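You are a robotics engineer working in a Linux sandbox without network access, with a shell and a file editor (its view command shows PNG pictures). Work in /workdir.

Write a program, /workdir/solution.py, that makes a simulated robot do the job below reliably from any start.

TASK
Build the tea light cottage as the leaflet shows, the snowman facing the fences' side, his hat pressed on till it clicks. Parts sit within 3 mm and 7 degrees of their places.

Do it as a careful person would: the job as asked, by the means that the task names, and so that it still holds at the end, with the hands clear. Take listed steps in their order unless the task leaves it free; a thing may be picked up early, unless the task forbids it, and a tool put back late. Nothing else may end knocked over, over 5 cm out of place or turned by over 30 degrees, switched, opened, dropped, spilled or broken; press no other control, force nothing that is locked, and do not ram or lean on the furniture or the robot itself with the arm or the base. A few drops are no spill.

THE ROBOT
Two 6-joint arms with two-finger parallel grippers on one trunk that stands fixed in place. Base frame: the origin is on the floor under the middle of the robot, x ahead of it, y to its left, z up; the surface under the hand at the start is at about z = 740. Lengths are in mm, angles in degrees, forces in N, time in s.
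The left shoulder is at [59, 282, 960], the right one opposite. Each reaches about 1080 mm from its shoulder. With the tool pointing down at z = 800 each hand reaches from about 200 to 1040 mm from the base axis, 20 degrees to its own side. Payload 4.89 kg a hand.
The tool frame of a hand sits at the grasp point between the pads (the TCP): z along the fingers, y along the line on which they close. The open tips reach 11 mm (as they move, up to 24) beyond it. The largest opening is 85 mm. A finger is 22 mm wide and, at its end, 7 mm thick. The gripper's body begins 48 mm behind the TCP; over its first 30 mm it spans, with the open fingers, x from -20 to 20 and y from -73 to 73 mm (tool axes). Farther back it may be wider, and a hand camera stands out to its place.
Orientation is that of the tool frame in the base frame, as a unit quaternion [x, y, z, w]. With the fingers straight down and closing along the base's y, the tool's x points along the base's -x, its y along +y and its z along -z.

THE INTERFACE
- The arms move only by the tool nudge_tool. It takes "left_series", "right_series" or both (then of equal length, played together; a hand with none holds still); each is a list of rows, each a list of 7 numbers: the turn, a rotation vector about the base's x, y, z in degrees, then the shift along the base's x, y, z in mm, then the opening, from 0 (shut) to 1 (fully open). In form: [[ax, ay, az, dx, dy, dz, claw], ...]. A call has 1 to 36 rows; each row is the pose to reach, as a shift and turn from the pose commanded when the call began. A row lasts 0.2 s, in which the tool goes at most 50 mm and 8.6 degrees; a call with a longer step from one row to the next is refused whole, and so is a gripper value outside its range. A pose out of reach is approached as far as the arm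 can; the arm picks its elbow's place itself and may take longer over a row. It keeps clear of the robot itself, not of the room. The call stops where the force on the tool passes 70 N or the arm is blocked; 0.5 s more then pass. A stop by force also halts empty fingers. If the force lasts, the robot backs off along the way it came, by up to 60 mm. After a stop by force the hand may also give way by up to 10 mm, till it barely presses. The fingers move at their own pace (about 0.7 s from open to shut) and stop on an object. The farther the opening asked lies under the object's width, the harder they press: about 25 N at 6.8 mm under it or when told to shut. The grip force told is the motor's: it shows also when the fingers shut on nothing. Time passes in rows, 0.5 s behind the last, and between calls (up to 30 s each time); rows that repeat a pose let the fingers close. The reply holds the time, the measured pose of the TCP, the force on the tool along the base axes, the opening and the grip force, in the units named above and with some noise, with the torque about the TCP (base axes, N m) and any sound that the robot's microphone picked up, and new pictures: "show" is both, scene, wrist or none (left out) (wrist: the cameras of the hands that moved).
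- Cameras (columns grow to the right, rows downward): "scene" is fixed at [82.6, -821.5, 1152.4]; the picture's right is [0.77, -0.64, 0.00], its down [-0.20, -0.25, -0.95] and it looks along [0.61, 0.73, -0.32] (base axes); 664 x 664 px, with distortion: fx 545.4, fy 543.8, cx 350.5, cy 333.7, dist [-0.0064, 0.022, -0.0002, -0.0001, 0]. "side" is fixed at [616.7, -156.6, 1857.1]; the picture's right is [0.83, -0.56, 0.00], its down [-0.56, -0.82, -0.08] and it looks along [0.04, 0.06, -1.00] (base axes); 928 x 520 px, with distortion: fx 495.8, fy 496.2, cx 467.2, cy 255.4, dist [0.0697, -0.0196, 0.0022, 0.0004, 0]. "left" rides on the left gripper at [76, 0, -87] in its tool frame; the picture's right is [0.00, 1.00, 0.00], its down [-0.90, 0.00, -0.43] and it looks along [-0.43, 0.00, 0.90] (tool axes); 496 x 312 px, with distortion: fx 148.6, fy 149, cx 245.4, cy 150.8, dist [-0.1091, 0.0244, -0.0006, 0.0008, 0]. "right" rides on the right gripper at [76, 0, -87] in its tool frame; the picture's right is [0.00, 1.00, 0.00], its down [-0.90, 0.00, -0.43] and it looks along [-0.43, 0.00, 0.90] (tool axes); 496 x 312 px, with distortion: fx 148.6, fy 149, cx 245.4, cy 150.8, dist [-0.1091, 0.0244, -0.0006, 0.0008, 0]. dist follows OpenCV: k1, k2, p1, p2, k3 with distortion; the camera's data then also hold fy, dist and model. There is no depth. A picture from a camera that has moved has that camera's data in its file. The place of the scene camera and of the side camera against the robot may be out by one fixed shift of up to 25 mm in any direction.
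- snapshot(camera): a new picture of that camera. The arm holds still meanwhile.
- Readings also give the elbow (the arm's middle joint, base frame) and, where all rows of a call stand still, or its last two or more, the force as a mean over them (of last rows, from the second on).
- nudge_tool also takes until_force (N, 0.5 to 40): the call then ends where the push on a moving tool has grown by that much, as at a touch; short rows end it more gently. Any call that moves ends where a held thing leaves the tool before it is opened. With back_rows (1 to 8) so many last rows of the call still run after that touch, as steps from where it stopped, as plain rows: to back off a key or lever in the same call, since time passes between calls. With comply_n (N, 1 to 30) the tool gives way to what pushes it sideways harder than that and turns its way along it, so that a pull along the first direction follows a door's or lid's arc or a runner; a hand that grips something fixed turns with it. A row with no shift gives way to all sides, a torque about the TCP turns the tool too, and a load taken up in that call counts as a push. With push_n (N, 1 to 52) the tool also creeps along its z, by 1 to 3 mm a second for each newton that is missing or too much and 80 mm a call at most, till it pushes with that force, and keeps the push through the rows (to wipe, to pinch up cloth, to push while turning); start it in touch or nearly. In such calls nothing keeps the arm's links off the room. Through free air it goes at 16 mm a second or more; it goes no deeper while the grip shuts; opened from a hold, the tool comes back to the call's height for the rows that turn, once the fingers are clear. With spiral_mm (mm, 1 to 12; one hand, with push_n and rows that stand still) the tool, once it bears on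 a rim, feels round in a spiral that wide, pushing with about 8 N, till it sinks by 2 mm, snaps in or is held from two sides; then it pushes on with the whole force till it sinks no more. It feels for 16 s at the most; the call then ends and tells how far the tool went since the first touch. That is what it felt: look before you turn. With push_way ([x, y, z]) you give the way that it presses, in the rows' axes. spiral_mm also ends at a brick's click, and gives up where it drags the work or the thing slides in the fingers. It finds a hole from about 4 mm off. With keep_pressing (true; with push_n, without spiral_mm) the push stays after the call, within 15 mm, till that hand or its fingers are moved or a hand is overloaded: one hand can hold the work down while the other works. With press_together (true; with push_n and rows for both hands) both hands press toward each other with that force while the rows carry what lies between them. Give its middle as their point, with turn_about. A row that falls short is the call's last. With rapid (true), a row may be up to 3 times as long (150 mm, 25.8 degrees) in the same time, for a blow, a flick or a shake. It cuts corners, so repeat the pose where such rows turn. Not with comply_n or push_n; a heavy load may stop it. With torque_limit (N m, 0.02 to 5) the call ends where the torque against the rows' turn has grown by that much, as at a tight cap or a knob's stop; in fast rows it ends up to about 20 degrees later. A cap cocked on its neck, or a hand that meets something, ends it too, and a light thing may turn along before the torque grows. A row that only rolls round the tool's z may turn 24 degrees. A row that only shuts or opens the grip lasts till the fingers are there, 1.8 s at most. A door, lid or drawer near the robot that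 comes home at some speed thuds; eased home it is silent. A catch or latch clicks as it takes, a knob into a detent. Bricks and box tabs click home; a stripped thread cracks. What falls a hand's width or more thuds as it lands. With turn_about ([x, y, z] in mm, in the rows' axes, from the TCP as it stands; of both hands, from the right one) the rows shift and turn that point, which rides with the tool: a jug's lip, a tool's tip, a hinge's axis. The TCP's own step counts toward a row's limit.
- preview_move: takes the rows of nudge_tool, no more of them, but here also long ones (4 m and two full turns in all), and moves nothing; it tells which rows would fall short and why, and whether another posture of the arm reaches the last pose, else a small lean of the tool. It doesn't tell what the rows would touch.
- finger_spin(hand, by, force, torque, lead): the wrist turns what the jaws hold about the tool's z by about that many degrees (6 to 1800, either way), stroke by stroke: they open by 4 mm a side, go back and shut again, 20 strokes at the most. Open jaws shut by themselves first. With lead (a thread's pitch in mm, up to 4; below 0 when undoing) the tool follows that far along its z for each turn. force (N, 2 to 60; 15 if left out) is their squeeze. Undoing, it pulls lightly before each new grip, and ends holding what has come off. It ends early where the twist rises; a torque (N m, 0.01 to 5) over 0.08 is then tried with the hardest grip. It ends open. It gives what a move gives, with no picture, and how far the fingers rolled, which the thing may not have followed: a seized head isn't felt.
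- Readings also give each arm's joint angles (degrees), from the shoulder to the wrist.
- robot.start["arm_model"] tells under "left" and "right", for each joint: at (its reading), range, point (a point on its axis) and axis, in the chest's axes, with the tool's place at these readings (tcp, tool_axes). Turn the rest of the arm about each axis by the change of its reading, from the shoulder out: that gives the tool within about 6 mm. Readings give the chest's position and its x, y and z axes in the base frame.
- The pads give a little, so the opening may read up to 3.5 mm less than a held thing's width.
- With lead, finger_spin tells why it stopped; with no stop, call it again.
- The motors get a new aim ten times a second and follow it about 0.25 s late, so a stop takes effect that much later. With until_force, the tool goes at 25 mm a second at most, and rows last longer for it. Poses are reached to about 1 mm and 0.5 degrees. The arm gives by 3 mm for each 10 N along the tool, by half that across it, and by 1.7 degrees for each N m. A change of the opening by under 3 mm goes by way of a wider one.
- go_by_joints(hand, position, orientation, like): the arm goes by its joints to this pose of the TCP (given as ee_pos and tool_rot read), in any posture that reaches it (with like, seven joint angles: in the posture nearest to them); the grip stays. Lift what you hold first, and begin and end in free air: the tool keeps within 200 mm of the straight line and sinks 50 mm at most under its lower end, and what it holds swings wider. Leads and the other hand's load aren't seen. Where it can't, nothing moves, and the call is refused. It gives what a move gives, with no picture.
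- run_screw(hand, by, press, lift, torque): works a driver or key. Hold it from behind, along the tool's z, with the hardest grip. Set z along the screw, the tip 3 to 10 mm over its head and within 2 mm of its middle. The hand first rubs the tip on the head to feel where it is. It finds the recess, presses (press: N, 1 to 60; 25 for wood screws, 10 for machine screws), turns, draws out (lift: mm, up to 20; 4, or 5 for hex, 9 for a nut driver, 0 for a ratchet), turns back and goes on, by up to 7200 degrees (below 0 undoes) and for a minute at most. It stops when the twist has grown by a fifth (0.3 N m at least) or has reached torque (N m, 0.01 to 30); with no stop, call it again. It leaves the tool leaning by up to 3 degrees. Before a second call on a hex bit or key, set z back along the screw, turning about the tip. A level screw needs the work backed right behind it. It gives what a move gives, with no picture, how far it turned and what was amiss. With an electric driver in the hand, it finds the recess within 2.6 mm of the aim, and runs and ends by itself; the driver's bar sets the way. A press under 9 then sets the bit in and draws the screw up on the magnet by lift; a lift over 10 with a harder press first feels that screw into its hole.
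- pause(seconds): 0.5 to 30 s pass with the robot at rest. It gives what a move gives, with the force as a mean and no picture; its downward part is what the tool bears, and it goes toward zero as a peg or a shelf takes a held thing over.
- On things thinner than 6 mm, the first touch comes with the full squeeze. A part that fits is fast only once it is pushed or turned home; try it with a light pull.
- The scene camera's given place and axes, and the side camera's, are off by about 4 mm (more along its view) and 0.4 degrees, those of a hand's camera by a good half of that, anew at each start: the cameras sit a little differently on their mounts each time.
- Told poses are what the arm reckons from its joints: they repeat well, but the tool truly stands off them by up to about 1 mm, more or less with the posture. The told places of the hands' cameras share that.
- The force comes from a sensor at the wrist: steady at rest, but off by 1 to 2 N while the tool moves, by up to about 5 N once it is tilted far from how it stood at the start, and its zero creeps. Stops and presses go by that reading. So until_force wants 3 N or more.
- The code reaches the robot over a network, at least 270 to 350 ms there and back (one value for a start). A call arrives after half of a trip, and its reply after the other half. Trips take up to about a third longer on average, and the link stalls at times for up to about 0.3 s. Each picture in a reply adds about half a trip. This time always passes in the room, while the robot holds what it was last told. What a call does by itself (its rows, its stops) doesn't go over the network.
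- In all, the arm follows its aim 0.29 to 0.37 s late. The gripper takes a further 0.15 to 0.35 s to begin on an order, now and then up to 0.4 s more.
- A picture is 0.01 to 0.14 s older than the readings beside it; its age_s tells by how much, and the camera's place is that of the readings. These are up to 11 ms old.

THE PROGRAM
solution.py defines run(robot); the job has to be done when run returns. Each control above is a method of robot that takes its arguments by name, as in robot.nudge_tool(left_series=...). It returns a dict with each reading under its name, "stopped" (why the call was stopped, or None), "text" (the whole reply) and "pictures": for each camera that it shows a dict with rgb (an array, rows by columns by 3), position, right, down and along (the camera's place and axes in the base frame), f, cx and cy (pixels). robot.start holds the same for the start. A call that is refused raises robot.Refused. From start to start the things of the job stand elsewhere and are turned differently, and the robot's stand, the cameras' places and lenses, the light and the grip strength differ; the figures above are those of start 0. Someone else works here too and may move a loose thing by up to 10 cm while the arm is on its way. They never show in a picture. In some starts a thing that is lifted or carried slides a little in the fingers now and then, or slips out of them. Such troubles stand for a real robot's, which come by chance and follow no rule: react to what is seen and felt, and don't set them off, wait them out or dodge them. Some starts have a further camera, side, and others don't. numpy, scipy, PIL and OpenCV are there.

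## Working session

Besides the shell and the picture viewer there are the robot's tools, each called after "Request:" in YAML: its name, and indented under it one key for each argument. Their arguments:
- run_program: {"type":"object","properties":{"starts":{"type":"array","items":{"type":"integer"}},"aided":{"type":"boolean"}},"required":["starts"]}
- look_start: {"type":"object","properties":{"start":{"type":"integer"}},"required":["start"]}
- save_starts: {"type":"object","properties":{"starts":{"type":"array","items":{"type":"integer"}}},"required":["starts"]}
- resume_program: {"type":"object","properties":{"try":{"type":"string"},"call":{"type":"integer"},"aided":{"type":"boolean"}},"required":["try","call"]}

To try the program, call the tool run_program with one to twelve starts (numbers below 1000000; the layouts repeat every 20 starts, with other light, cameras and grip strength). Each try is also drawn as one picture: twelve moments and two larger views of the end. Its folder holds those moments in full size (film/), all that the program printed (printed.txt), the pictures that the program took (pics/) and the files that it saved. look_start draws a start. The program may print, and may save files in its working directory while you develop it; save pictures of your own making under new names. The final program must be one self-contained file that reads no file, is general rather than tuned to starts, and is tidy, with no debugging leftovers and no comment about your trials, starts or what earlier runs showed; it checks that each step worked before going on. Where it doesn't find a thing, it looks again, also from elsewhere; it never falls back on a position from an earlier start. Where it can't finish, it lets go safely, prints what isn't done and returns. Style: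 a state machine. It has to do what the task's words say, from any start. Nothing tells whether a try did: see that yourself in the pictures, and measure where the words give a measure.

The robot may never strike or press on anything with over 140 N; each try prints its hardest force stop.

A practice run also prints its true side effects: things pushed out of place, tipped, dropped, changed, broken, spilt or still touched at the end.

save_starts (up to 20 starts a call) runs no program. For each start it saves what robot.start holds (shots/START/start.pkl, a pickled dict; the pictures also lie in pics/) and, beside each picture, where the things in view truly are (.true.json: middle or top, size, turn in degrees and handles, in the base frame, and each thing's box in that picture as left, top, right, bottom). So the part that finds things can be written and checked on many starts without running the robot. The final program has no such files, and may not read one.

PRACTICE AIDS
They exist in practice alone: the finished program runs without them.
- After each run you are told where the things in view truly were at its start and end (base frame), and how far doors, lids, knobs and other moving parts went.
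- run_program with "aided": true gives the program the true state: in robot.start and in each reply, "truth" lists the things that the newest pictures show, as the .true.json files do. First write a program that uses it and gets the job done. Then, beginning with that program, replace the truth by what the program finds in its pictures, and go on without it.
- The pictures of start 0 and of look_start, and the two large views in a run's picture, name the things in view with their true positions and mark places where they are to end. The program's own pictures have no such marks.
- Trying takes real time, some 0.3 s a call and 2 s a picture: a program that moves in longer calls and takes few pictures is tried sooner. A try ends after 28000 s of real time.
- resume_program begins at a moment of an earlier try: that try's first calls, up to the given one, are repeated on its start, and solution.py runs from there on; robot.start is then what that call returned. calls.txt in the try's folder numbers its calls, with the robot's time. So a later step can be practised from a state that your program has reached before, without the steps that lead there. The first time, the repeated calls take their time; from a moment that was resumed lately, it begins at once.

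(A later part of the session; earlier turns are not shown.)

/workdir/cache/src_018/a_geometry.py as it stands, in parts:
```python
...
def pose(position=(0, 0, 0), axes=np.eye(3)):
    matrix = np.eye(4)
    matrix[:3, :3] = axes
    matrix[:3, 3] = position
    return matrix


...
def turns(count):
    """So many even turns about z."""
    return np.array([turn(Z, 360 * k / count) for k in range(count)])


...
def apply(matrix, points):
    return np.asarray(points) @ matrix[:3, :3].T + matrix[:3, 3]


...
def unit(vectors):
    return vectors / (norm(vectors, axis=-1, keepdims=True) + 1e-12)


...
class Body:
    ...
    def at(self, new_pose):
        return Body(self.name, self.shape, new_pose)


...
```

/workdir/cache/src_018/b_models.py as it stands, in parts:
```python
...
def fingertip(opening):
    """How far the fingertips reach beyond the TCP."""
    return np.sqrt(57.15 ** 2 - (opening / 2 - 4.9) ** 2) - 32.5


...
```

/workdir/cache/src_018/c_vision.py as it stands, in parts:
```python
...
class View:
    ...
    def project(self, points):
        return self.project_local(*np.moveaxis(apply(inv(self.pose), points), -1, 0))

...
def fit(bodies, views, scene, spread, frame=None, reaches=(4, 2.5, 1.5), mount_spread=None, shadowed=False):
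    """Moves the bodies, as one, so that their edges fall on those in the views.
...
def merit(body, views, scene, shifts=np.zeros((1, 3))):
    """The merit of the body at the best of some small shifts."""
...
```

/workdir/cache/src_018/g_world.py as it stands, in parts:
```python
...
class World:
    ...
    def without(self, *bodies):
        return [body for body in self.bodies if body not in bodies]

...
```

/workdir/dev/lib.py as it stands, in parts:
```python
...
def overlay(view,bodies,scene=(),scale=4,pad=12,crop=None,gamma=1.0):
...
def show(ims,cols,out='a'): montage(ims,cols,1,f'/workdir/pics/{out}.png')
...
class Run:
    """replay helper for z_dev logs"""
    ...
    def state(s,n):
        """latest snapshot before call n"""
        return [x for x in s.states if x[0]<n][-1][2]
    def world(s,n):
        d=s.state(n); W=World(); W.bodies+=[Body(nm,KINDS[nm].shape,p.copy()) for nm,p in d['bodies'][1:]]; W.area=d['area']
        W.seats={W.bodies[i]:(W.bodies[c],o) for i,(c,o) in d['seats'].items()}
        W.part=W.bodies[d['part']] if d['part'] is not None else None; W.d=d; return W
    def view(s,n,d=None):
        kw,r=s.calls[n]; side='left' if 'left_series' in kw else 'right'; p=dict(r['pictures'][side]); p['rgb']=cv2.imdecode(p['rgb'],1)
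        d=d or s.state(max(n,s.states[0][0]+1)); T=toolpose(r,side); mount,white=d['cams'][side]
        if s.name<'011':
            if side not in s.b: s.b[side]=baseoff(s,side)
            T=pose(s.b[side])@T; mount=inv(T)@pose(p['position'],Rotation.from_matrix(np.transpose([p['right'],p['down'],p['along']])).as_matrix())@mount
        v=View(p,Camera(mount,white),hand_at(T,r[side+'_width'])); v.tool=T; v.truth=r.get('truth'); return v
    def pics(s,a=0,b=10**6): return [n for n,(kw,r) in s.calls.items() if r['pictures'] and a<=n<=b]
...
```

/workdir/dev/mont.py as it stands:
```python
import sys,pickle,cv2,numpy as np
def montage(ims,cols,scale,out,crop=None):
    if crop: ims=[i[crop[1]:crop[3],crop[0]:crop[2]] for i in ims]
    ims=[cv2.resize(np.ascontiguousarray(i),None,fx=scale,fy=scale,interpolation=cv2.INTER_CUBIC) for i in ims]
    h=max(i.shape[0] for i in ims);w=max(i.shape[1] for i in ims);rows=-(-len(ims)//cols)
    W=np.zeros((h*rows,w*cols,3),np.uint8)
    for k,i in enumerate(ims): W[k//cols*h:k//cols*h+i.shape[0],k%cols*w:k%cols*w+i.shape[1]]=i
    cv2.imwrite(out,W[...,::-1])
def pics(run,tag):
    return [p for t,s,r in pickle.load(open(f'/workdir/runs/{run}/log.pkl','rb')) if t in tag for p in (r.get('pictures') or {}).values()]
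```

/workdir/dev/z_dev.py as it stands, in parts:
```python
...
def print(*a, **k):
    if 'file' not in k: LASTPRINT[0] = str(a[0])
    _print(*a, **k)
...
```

View /workdir/pics/a.png

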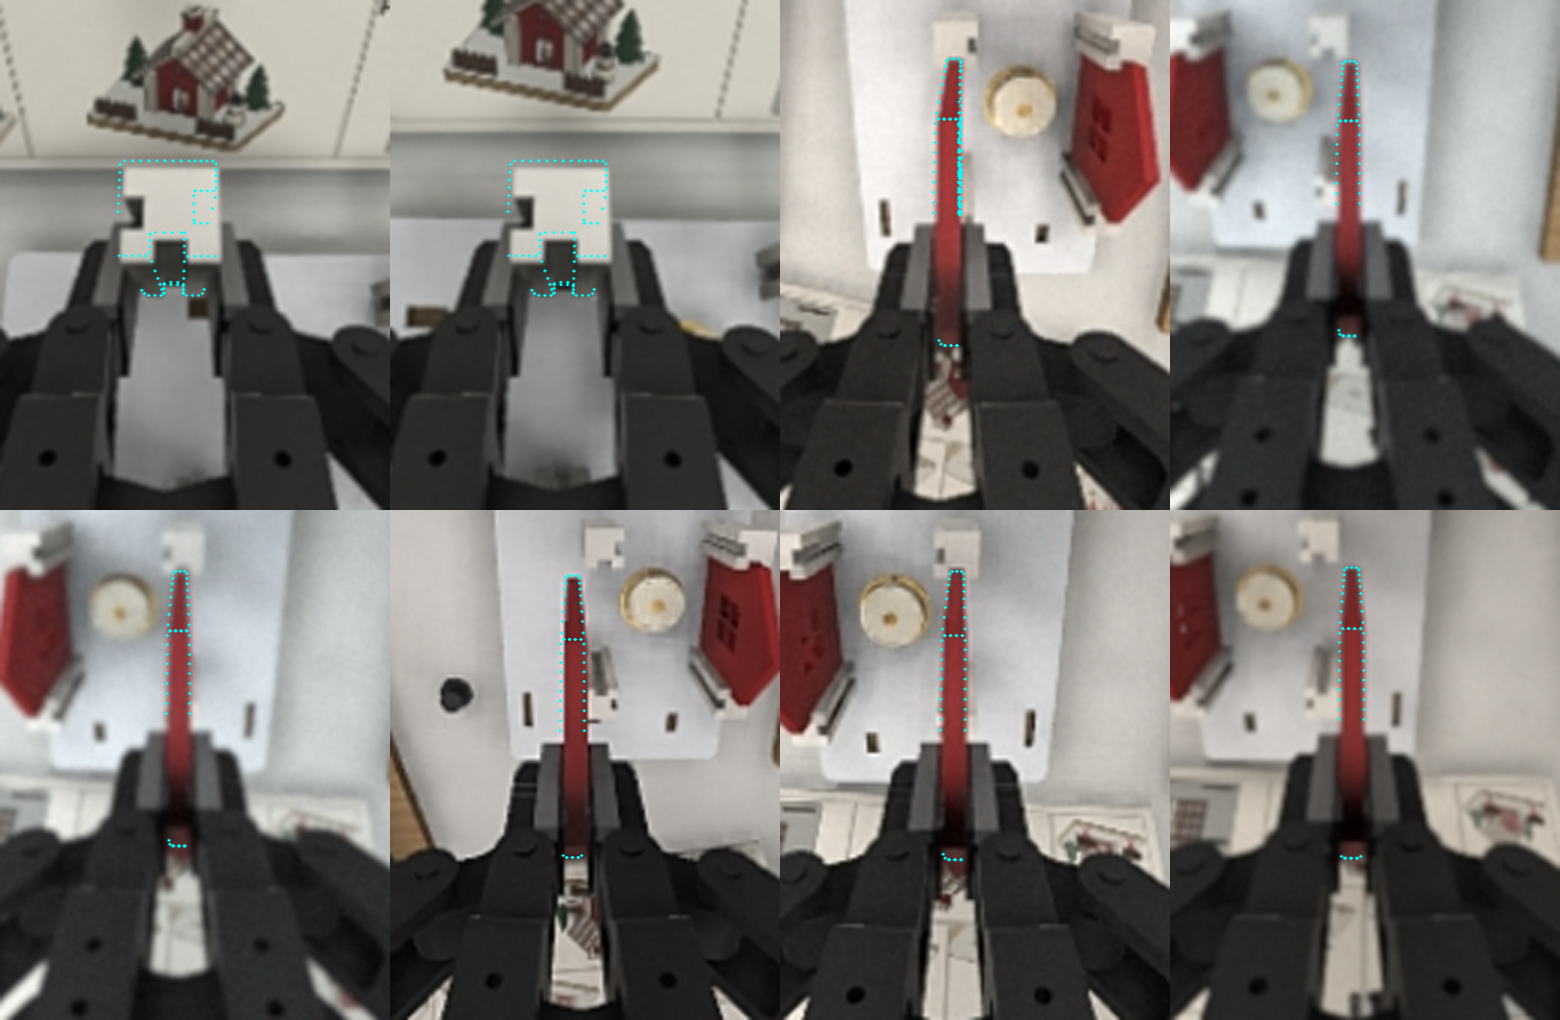

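```bash
cd /workdir; awk '/=== 6 door/,/=== 7 side/' runs/016_start19/dev.txt | grep -E "===|load|seat->|recover|pick" | cut -c1-170 | head -20; cd dev; python3 - <<'E'
import pickle
D=pickle.load(open('../cache/loadA.pkl','rb'))+pickle.load(open('../cache/loadB.pkl','rb'))
print([(p,round(s),name[1:3]+name[9:]) for name,n,p,k,s,sl,R in D if s and s>2.5 and k=='align'])
E
cd ..; awk '/=== 4 post/,/=== 5 win/' runs/018_start22/dev.txt | cut -c1-170 | head -50
```

```text
c122 choose->LOOK 0s === 6 door gable left cost 1.5 final True
c129 pick->CARRY 0s w 6.1
    load foot[ 0.3  0.1 21.6] rot[0.  0.1 0.1] [err [-1.  -0.3  1. ] yaw -0 tilt 0/0]
    load foot[ 0.3  0.1 25. ] rot[0.  0.1 0.1] [err [-0.6 -0.1  0.4] yaw 0 tilt 0/0]
c135 seat->CHECK 0s height 0.2 side [ 0.6 -0.1] 0.0
c138 choose->LOOK 0s === 7 side wall left cost 1.5 final True
[('fir', 5, '1822'), ('post', 3, '1825'), ('door gable', 4, '1825'), ('roof', 5, '1825'), ('post', 3, '1826'), ('side wall', 16, '1827'), ('post', 3, '1828'), ('fir', 7, '1828'), ('side wall', 4, '1619'), ('fence', 3, '1619'), ('tea light', 3, '1720'), ('post', 3, '1720'), ('chimney', 3, '1720'), ('fir', 5, '1720'), ('fence', 4, '1720'), ('post', 3, '1721'), ('side wall', 6, '1721'), ('post', 3, '1730'), ('side wall', 7, '1730'), ('tea light', 3, '163'), ('roof', 7, '163'), ('roof', 5, '1415'), ('fence', 7, '1415')]
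c95 choose->LOOK 0s === 4 post left cost 1.5 final True
c99 look->PICK 0s [548.9 229.4 746.2] l0 [err [ 1.  -0.5  0.2] yaw -0 tilt 0/0] slant 0 w20
c104 pick->CARRY 0s w 20.1
    c105 [] z879.4 F[-1.1, 0.6, 1.3] T[-0.05, -0.13, 0.01] w0.0 stopped in row 10 (left hand): the held thing left the tool; the commanded pose is now the measured one 
c106 recover->SEARCH 0s Step 5: the post has slipped.
    best post sh0.80 g184 [578.5 192.9 766. ] l90 3s
c109 search->CHOOSE 4s 
c109 choose->LOOK 1s === 4 post left cost 6.9 final False
    settle post sh0.80 [577.9 192.8 766.2] 169 l90
    settle post sh0.80 [578.2 192.7 766.1] 164 l90
c116 look->PICK 3s [578.2 192.7 766.1] l90 [err [-0.6 -0.7  0.1] yaw -10 tilt 90/90] slant 45 w20
    strayed False sh0.78
c121 pick->CARRY 0s w 20.1
    load foot[-2.8  0.1  2.5] rot[-0.   0.   0.1] [err [ 0.5  0.2 -1.5] yaw -0 tilt 1/1]
    place d[-0.2 -0.2  0.2] q0.97
    load foot[-2.7  0.1  2.6] rot[-0.   0.1  0. ] [err [ 0.9 -0.6 -2.2] yaw 0 tilt 1/1]
    place d[-0.1 -0.3  0.1] q0.96
    c127 [6] z812.5 F[0.3, 0.6, 2.9] T[-0.13, 0.17, -0.14] w20.1 F-STOP 
      landed [-0.6  0.4 -3.2] 0.3 f6
c127 seat->CHECK 0s height -3.2 side [-0.6  0.4] 0.3
    place d[-0.5  0.2  0.1] q0.51
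    placed post d1.1 a90.4 [ 0.2 -0.1 -1. ] [ -0.5  -0.1 -90.4] q0.68
    in_place False sh0.59
    place d[-0.2 -0.1 -0.1] q0.78
    placed post d1.1 a90.3 [ 0.1  0.4 -1. ] [ -0.1   0.1 -90.3] q0.61
    in_place False sh0.74
c133 recover->CHOOSE 0s Step 5: the post is not in its place.
c133 choose->LOOK 0s === 4 post right cost 1.7 final True
    settle post sh0.55 [766.1  10.8 749.6] 89 l0
    settle post sh0.55 [766.1  10.8 749.6] 89 l0
    settle post sh0.55 [766.1  10.8 749.6] 89 l0
    settle post sh0.31 [768.7   9.  750.1] -159 l0
    settle post sh0.31 [768.7   9.  750.1] -159 l0
    best post sh0.35 g40 [769.    8.5 756. ] l0 3s
    settle post sh0.40 [769.4   9.2 750. ] 109 l0
    settle post sh0.61 [766.2  10.9 749.5] 90 l0
    settle post sh0.61 [766.2  10.9 749.5] 90 l0
    settle post sh0.61 [766.2  10.9 749.5] 90 l0
    settle post sh0.34 [771.    9.2 750.2] -124 l0
    settle post sh0.34 [771.    9.2 750.2] -124 l0
c142 look->PICK 20s [766.2  10.9 749.5] l0 [err [ 0.2 -0.1  0.5] yaw -1 tilt 0/0] slant 0 w20
c147 pick->CARRY 0s w 20.1
    load foot[-0.1  0.1  0.1] rot[ 0.  -0.   0.1] [err [0.2 0.4 0.4] yaw -0 tilt 0/0]
    place d[-0.  -0.7 -0.6] q0.88
    load foot[-0.1  0.1  0.2] rot[ 0.  -0.   0.1] [err [-0.1  0.1  0.6] yaw -0 tilt 0/0]
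    place d[ 0.1 -0.9 -0.6] q0.83
    c152 [6] z833.7 F[0.2, 0.0, -0.2] T[0.03, -0.02, -0.02] w20.1 F-STOP 
      landed [-0.2 -0.2 -0.4] 0.4 f6
c152 seat->CHECK 0s height -0.4 side [-0.2 -0.2] 0.4
    place d[ 0.1 -1.  -0.3] q0.80
```

```bash
cd /workdir; cat src/d_search.py | sed -n 1,400p | grep -n "def likeliest_turn" -A32; grep -n "def lighting" -B2 -A22 src/a_geometry.py; grep -n "def trace" -A40 src/a_geometry.py
```

```text
240:def likeliest_turn(body, views, scene):
241-    """The body's pose, turned to that one of its nearly equal aspects which the views show."""
242-    scene = [other for other in scene if other is not body]
243-    trials = [body.at(body.pose @ roll) for roll in turns(KINDS[body.name].lookalikes)]
244-    if len(trials) > 1:
245-        trials.sort(key=lambda trial: -merit(trial, views, scene).gain)
246-    return trials[0].pose
153-
154-    @functools.cached_property
155:    def lighting(self):
156-        """Per face, how much light gets to it: little in a narrow gap."""
157-        centres = np.array([self.triangles[self.triangle_faces == face].mean((0, 1))
158-                            for face in range(len(self.normals))])
159-        free, *beyond = (self.distance(centres + way * self.normals) > 0 for way in (0.5, 5, 8))
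160-        return np.where(free & ~np.all(beyond, axis=0), 0.35, 1)
161-
162-    @functools.cached_property
163-    def skin(self):
164-        """Points strewn over the outer surface, their faces and the area that each stands for."""
165-        random = np.random.default_rng(0)
166-        a, b, c = self.triangles.transpose(1, 0, 2)
167-        areas = norm(np.cross(b - a, c - a), axis=1) / 2
168-        odds = areas * RARITY[self.colours[self.triangle_faces]]
169-        pick = random.choice(len(areas), 4000, p=odds / odds.sum())
170-        points = (random.dirichlet((1, 1, 1), len(pick))[..., None] * self.triangles[pick]).sum(1)
171-        faces = self.triangle_faces[pick]
172-        outer = self.distance(points + 0.02 * self.normals[faces]) > 0
173-        return points[outer], faces[outer], (odds.sum() * areas / odds)[pick][outer] / len(pick)
174-
175-    @functools.cached_property
176-    def frame(self):
177-        """Points along all the edges, for tests of clearance."""
221:def trace(bodies, eye, rays):
222-    """Per ray: inverse range, index of the body hit (-1: none), colour class and shaded colour."""
223-    nearness, owner = np.zeros(len(rays)), np.full(len(rays), -1)
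224-    colour, upness, light = np.zeros(len(rays), int), np.ones(len(rays)), np.ones(len(rays))
225-    passes = rays_passing(eye, rays, np.array([body.middle for body in bodies]),
226-                          np.array([body.shape.radius for body in bodies]))
227-    for k, (body, passing) in enumerate(zip(bodies, passes)):
228-        index = np.flatnonzero(passing)
229-        if len(index):
230-            near, face = body.shape.cast(apply(inv(body.pose), eye), rays[index] @ body.pose[:3, :3])
231-            hit = near > nearness[index]
232-            index, face = index[hit], face[hit]
233-            nearness[index], owner[index], colour[index] = near[hit], k, body.shape.colours[face]
234-            upness[index], light[index] = body.shape.normals[face] @ body.pose[2, :3], body.shape.lighting[face]
235-    shade = np.minimum(np.maximum(1 - RELIEF[colour] * (1 - upness), 0.45), light)
236-    return nearness, owner, colour, ALBEDO[colour] * shade[:, None]
237-
```

```bash
cd /workdir/dev; export OMP_NUM_THREADS=1 OPENBLAS_NUM_THREADS=1; cat > t80.py <<'E'
from lib import *
ims=[]
for name,a,b in (('018_start22',110,116),('018_start27',72,77)):
    Q=Run(name); W=Q.world(b+1); p=W.part; V=[Q.view(n) for n in Q.pics(a,b)]; rest=W.without(p)
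    for r in turns(4):
        t=p.at(p.pose@r); print(name,[round(merit(t,[v],rest).gain,1) for v in V], round(merit(t,V,rest).share,2), round(fit([t.at(t.pose)],V,rest,np.ones(6)*.5,reaches=(2,1.5)),2))
    ims+=[overlay(v,[],rest,300) if 0 else cv2.resize(v.rgb[max(int(v.project(p.middle)[1])-45,0):int(v.project(p.middle)[1])+45,max(int(v.project(p.middle)[0])-50,0):int(v.project(p.middle)[0])+50],(300,270),interpolation=cv2.INTER_CUBIC) for v in V]
    ims+=[overlay(v,[p],rest,300) for v in V]
show(ims,5)
E
python3 t80.py
```

```text
018_start22 [np.float64(125.6), np.float64(141.3), np.float64(135.7), np.float64(74.7), np.float64(75.0)] 0.8 0.68
018_start22 [np.float64(117.0), np.float64(139.6), np.float64(129.9), np.float64(73.6), np.float64(74.6)] 0.78 0.63
018_start22 [np.float64(114.8), np.float64(139.4), np.float64(129.9), np.float64(72.2), np.float64(76.1)] 0.77 0.65
018_start22 [np.float64(123.5), np.float64(141.0), np.float64(135.5), np.float64(73.3), np.float64(76.4)] 0.8 0.72
018_start27 [np.float64(41.7), np.float64(29.6), np.float64(6.4), np.float64(11.1), np.float64(3.0)] 0.38 0.67
018_start27 [np.float64(42.3), np.float64(24.9), np.float64(6.2), np.float64(10.0), np.float64(3.6)] 0.37 0.7
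018_start27 [np.float64(34.7), np.float64(18.3), np.float64(5.7), np.float64(6.9), np.float64(3.1)] 0.29 0.62
018_start27 [np.float64(34.1), np.float64(22.9), np.float64(5.8), np.float64(8.0), np.float64(2.5)] 0.31 0.55
```

View /workdir/pics/a.png

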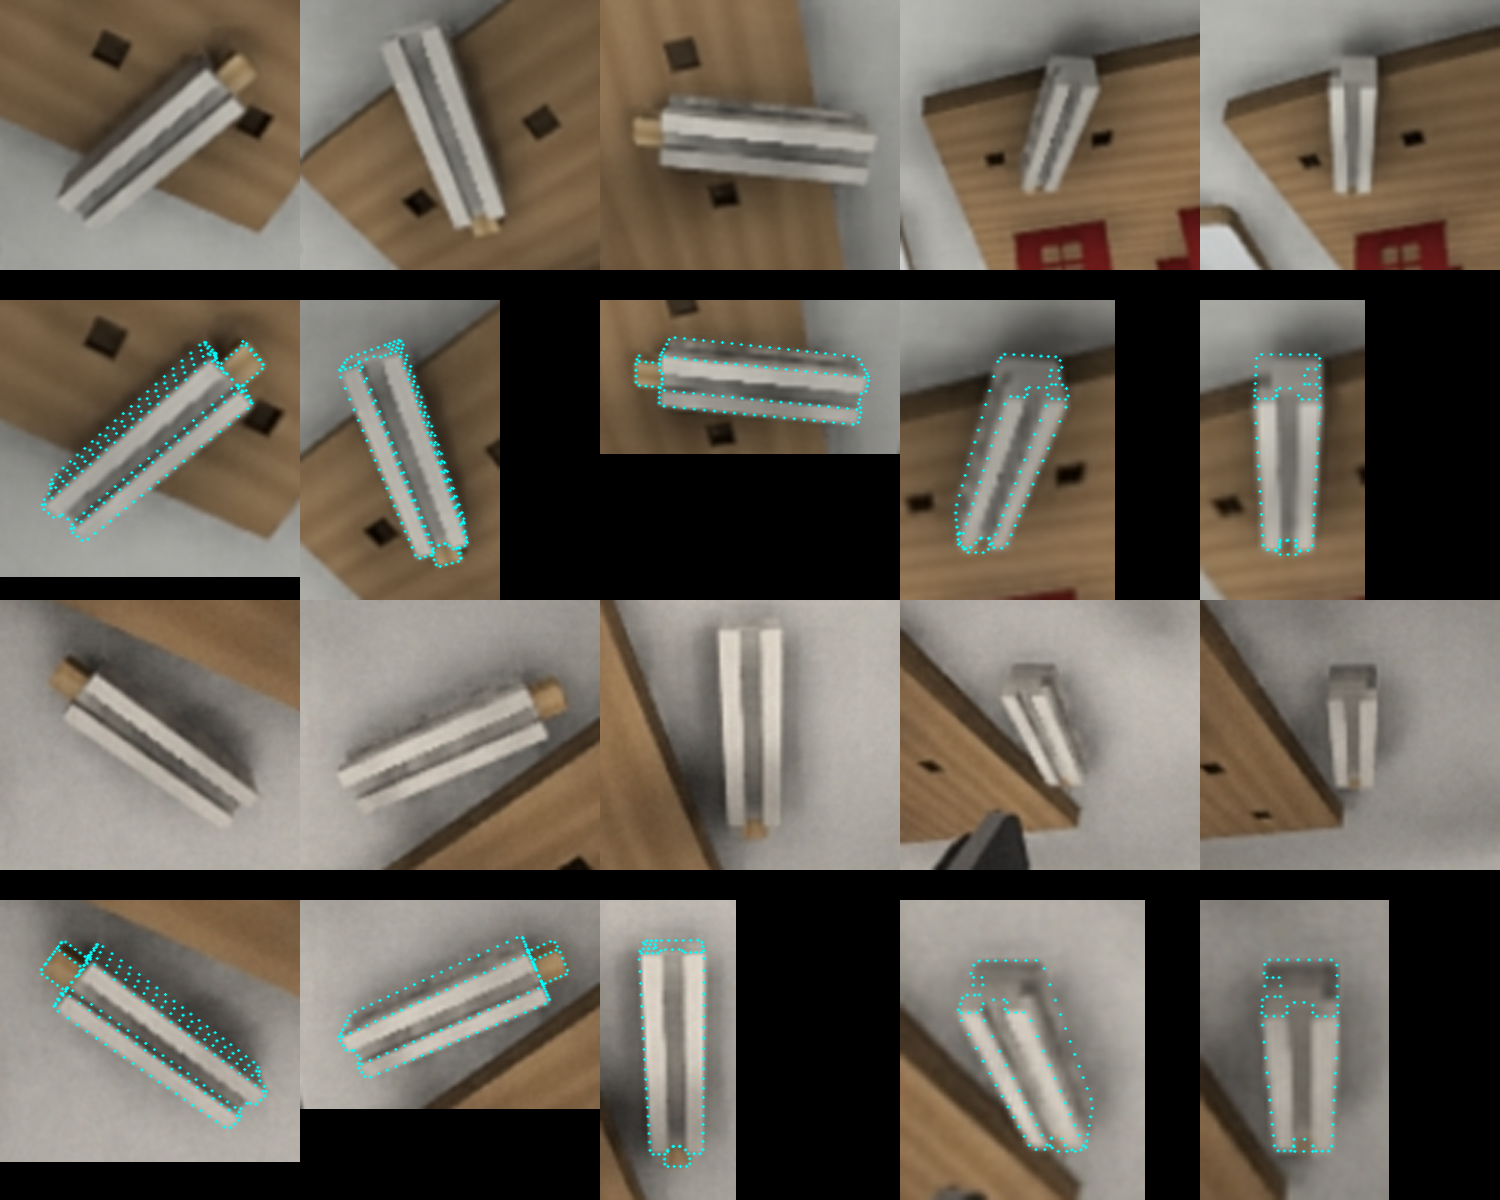

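```bash
cd /workdir/dev; export OMP_NUM_THREADS=1 OPENBLAS_NUM_THREADS=1; cat > t81.py <<'E'
from lib import *
Q=Run('018_start27'); fg=Q.state(218)['first_grip']
for n in Q.pics(217,232):
    W=Q.world(218); v=Q.view(n); p=W.part; p.pose=v.tool@inv(fg); rest=W.without(p)
    across=v.tool[:3,1]; pads=apply(v.tool,(fingertip(6)-10)*Z); sag=unit(across[2]*across-Z); frame=pose(pads,np.c_[np.cross(across,sag),across,sag]); rows=[]
    for j in range(9):
        tr=p.at(pose(3*j*sag)@p.pose)
        f=fit([tr],[v],rest,(0.2,0.15,2,0.1,0.2,0.4),frame,(2.5,1.5,1.2),shadowed=True)
        rows.append(((tr.pose-p.pose)[:3,3]@sag,f,merit(tr,[v],rest).share))
    print(n); print(np.array(rows).T)
E
python3 t81.py
```

```text
218
[[ 1.37  3.37  7.79 10.66 16.41 16.72 16.95 17.77 24.13]
 [ 0.48  0.45  0.42  0.51  0.9   0.9   0.88  0.88  0.6 ]
 [ 0.55  0.59  0.68  0.73  0.78  0.79  0.79  0.79  0.8 ]]
219
[[-0.09  2.41  6.39 15.02 16.45 16.78 17.24 19.97 24.01]
 [ 0.63  0.52  0.43  0.62  0.9   0.92  0.93  0.64  0.68]
 [ 0.48  0.52  0.58  0.71  0.73  0.74  0.74  0.74  0.75]]
222
[[ 0.86  1.89  6.45  9.67 16.35 16.81 17.32 21.82 24.47]
 [ 0.58  0.57  0.37  0.44  0.86  0.85  0.87  0.59  0.59]
 [ 0.5   0.52  0.6   0.65  0.73  0.73  0.73  0.75  0.76]]
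223
[[ 0.92  1.39  6.33 11.53 16.51 16.83 17.27 21.36 24.49]
 [ 0.74  0.63  0.36  0.43  0.83  0.83  0.84  0.6   0.56]
 [ 0.52  0.53  0.61  0.7   0.74  0.74  0.74  0.75  0.77]]
226
[[ 1.    1.97  6.59  9.7  16.26 16.72 17.05 17.55 23.55]
 [ 0.42  0.32  0.23  0.23  0.6   0.6   0.61  0.6   0.28]
 [ 0.47  0.48  0.53  0.56  0.61  0.61  0.61  0.61  0.61]]
227
[[-1.86  3.06  6.21  9.11 15.9  16.22 16.5  17.14 23.51]
 [ 0.47  0.15  0.12  0.14  0.45  0.46  0.47  0.48  0.14]
 [ 0.41  0.47  0.5   0.54  0.57  0.58  0.58  0.58  0.55]]
230
[[-1.06  1.94  6.27  9.55 15.83 16.14 16.48 21.32 24.14]
 [ 0.53  0.26  0.21  0.26  0.67  0.63  0.63  0.33  0.38]
 [ 0.37  0.4   0.43  0.47  0.49  0.49  0.49  0.47  0.46]]
231
[[ 0.47  2.89  6.12  9.29 15.86 16.09 16.36 21.43 24.2 ]
 [ 0.1   0.13  0.13  0.13  0.51  0.52  0.52  0.25  0.21]
 [ 0.41  0.42  0.44  0.47  0.51  0.5   0.51  0.5   0.48]]
```

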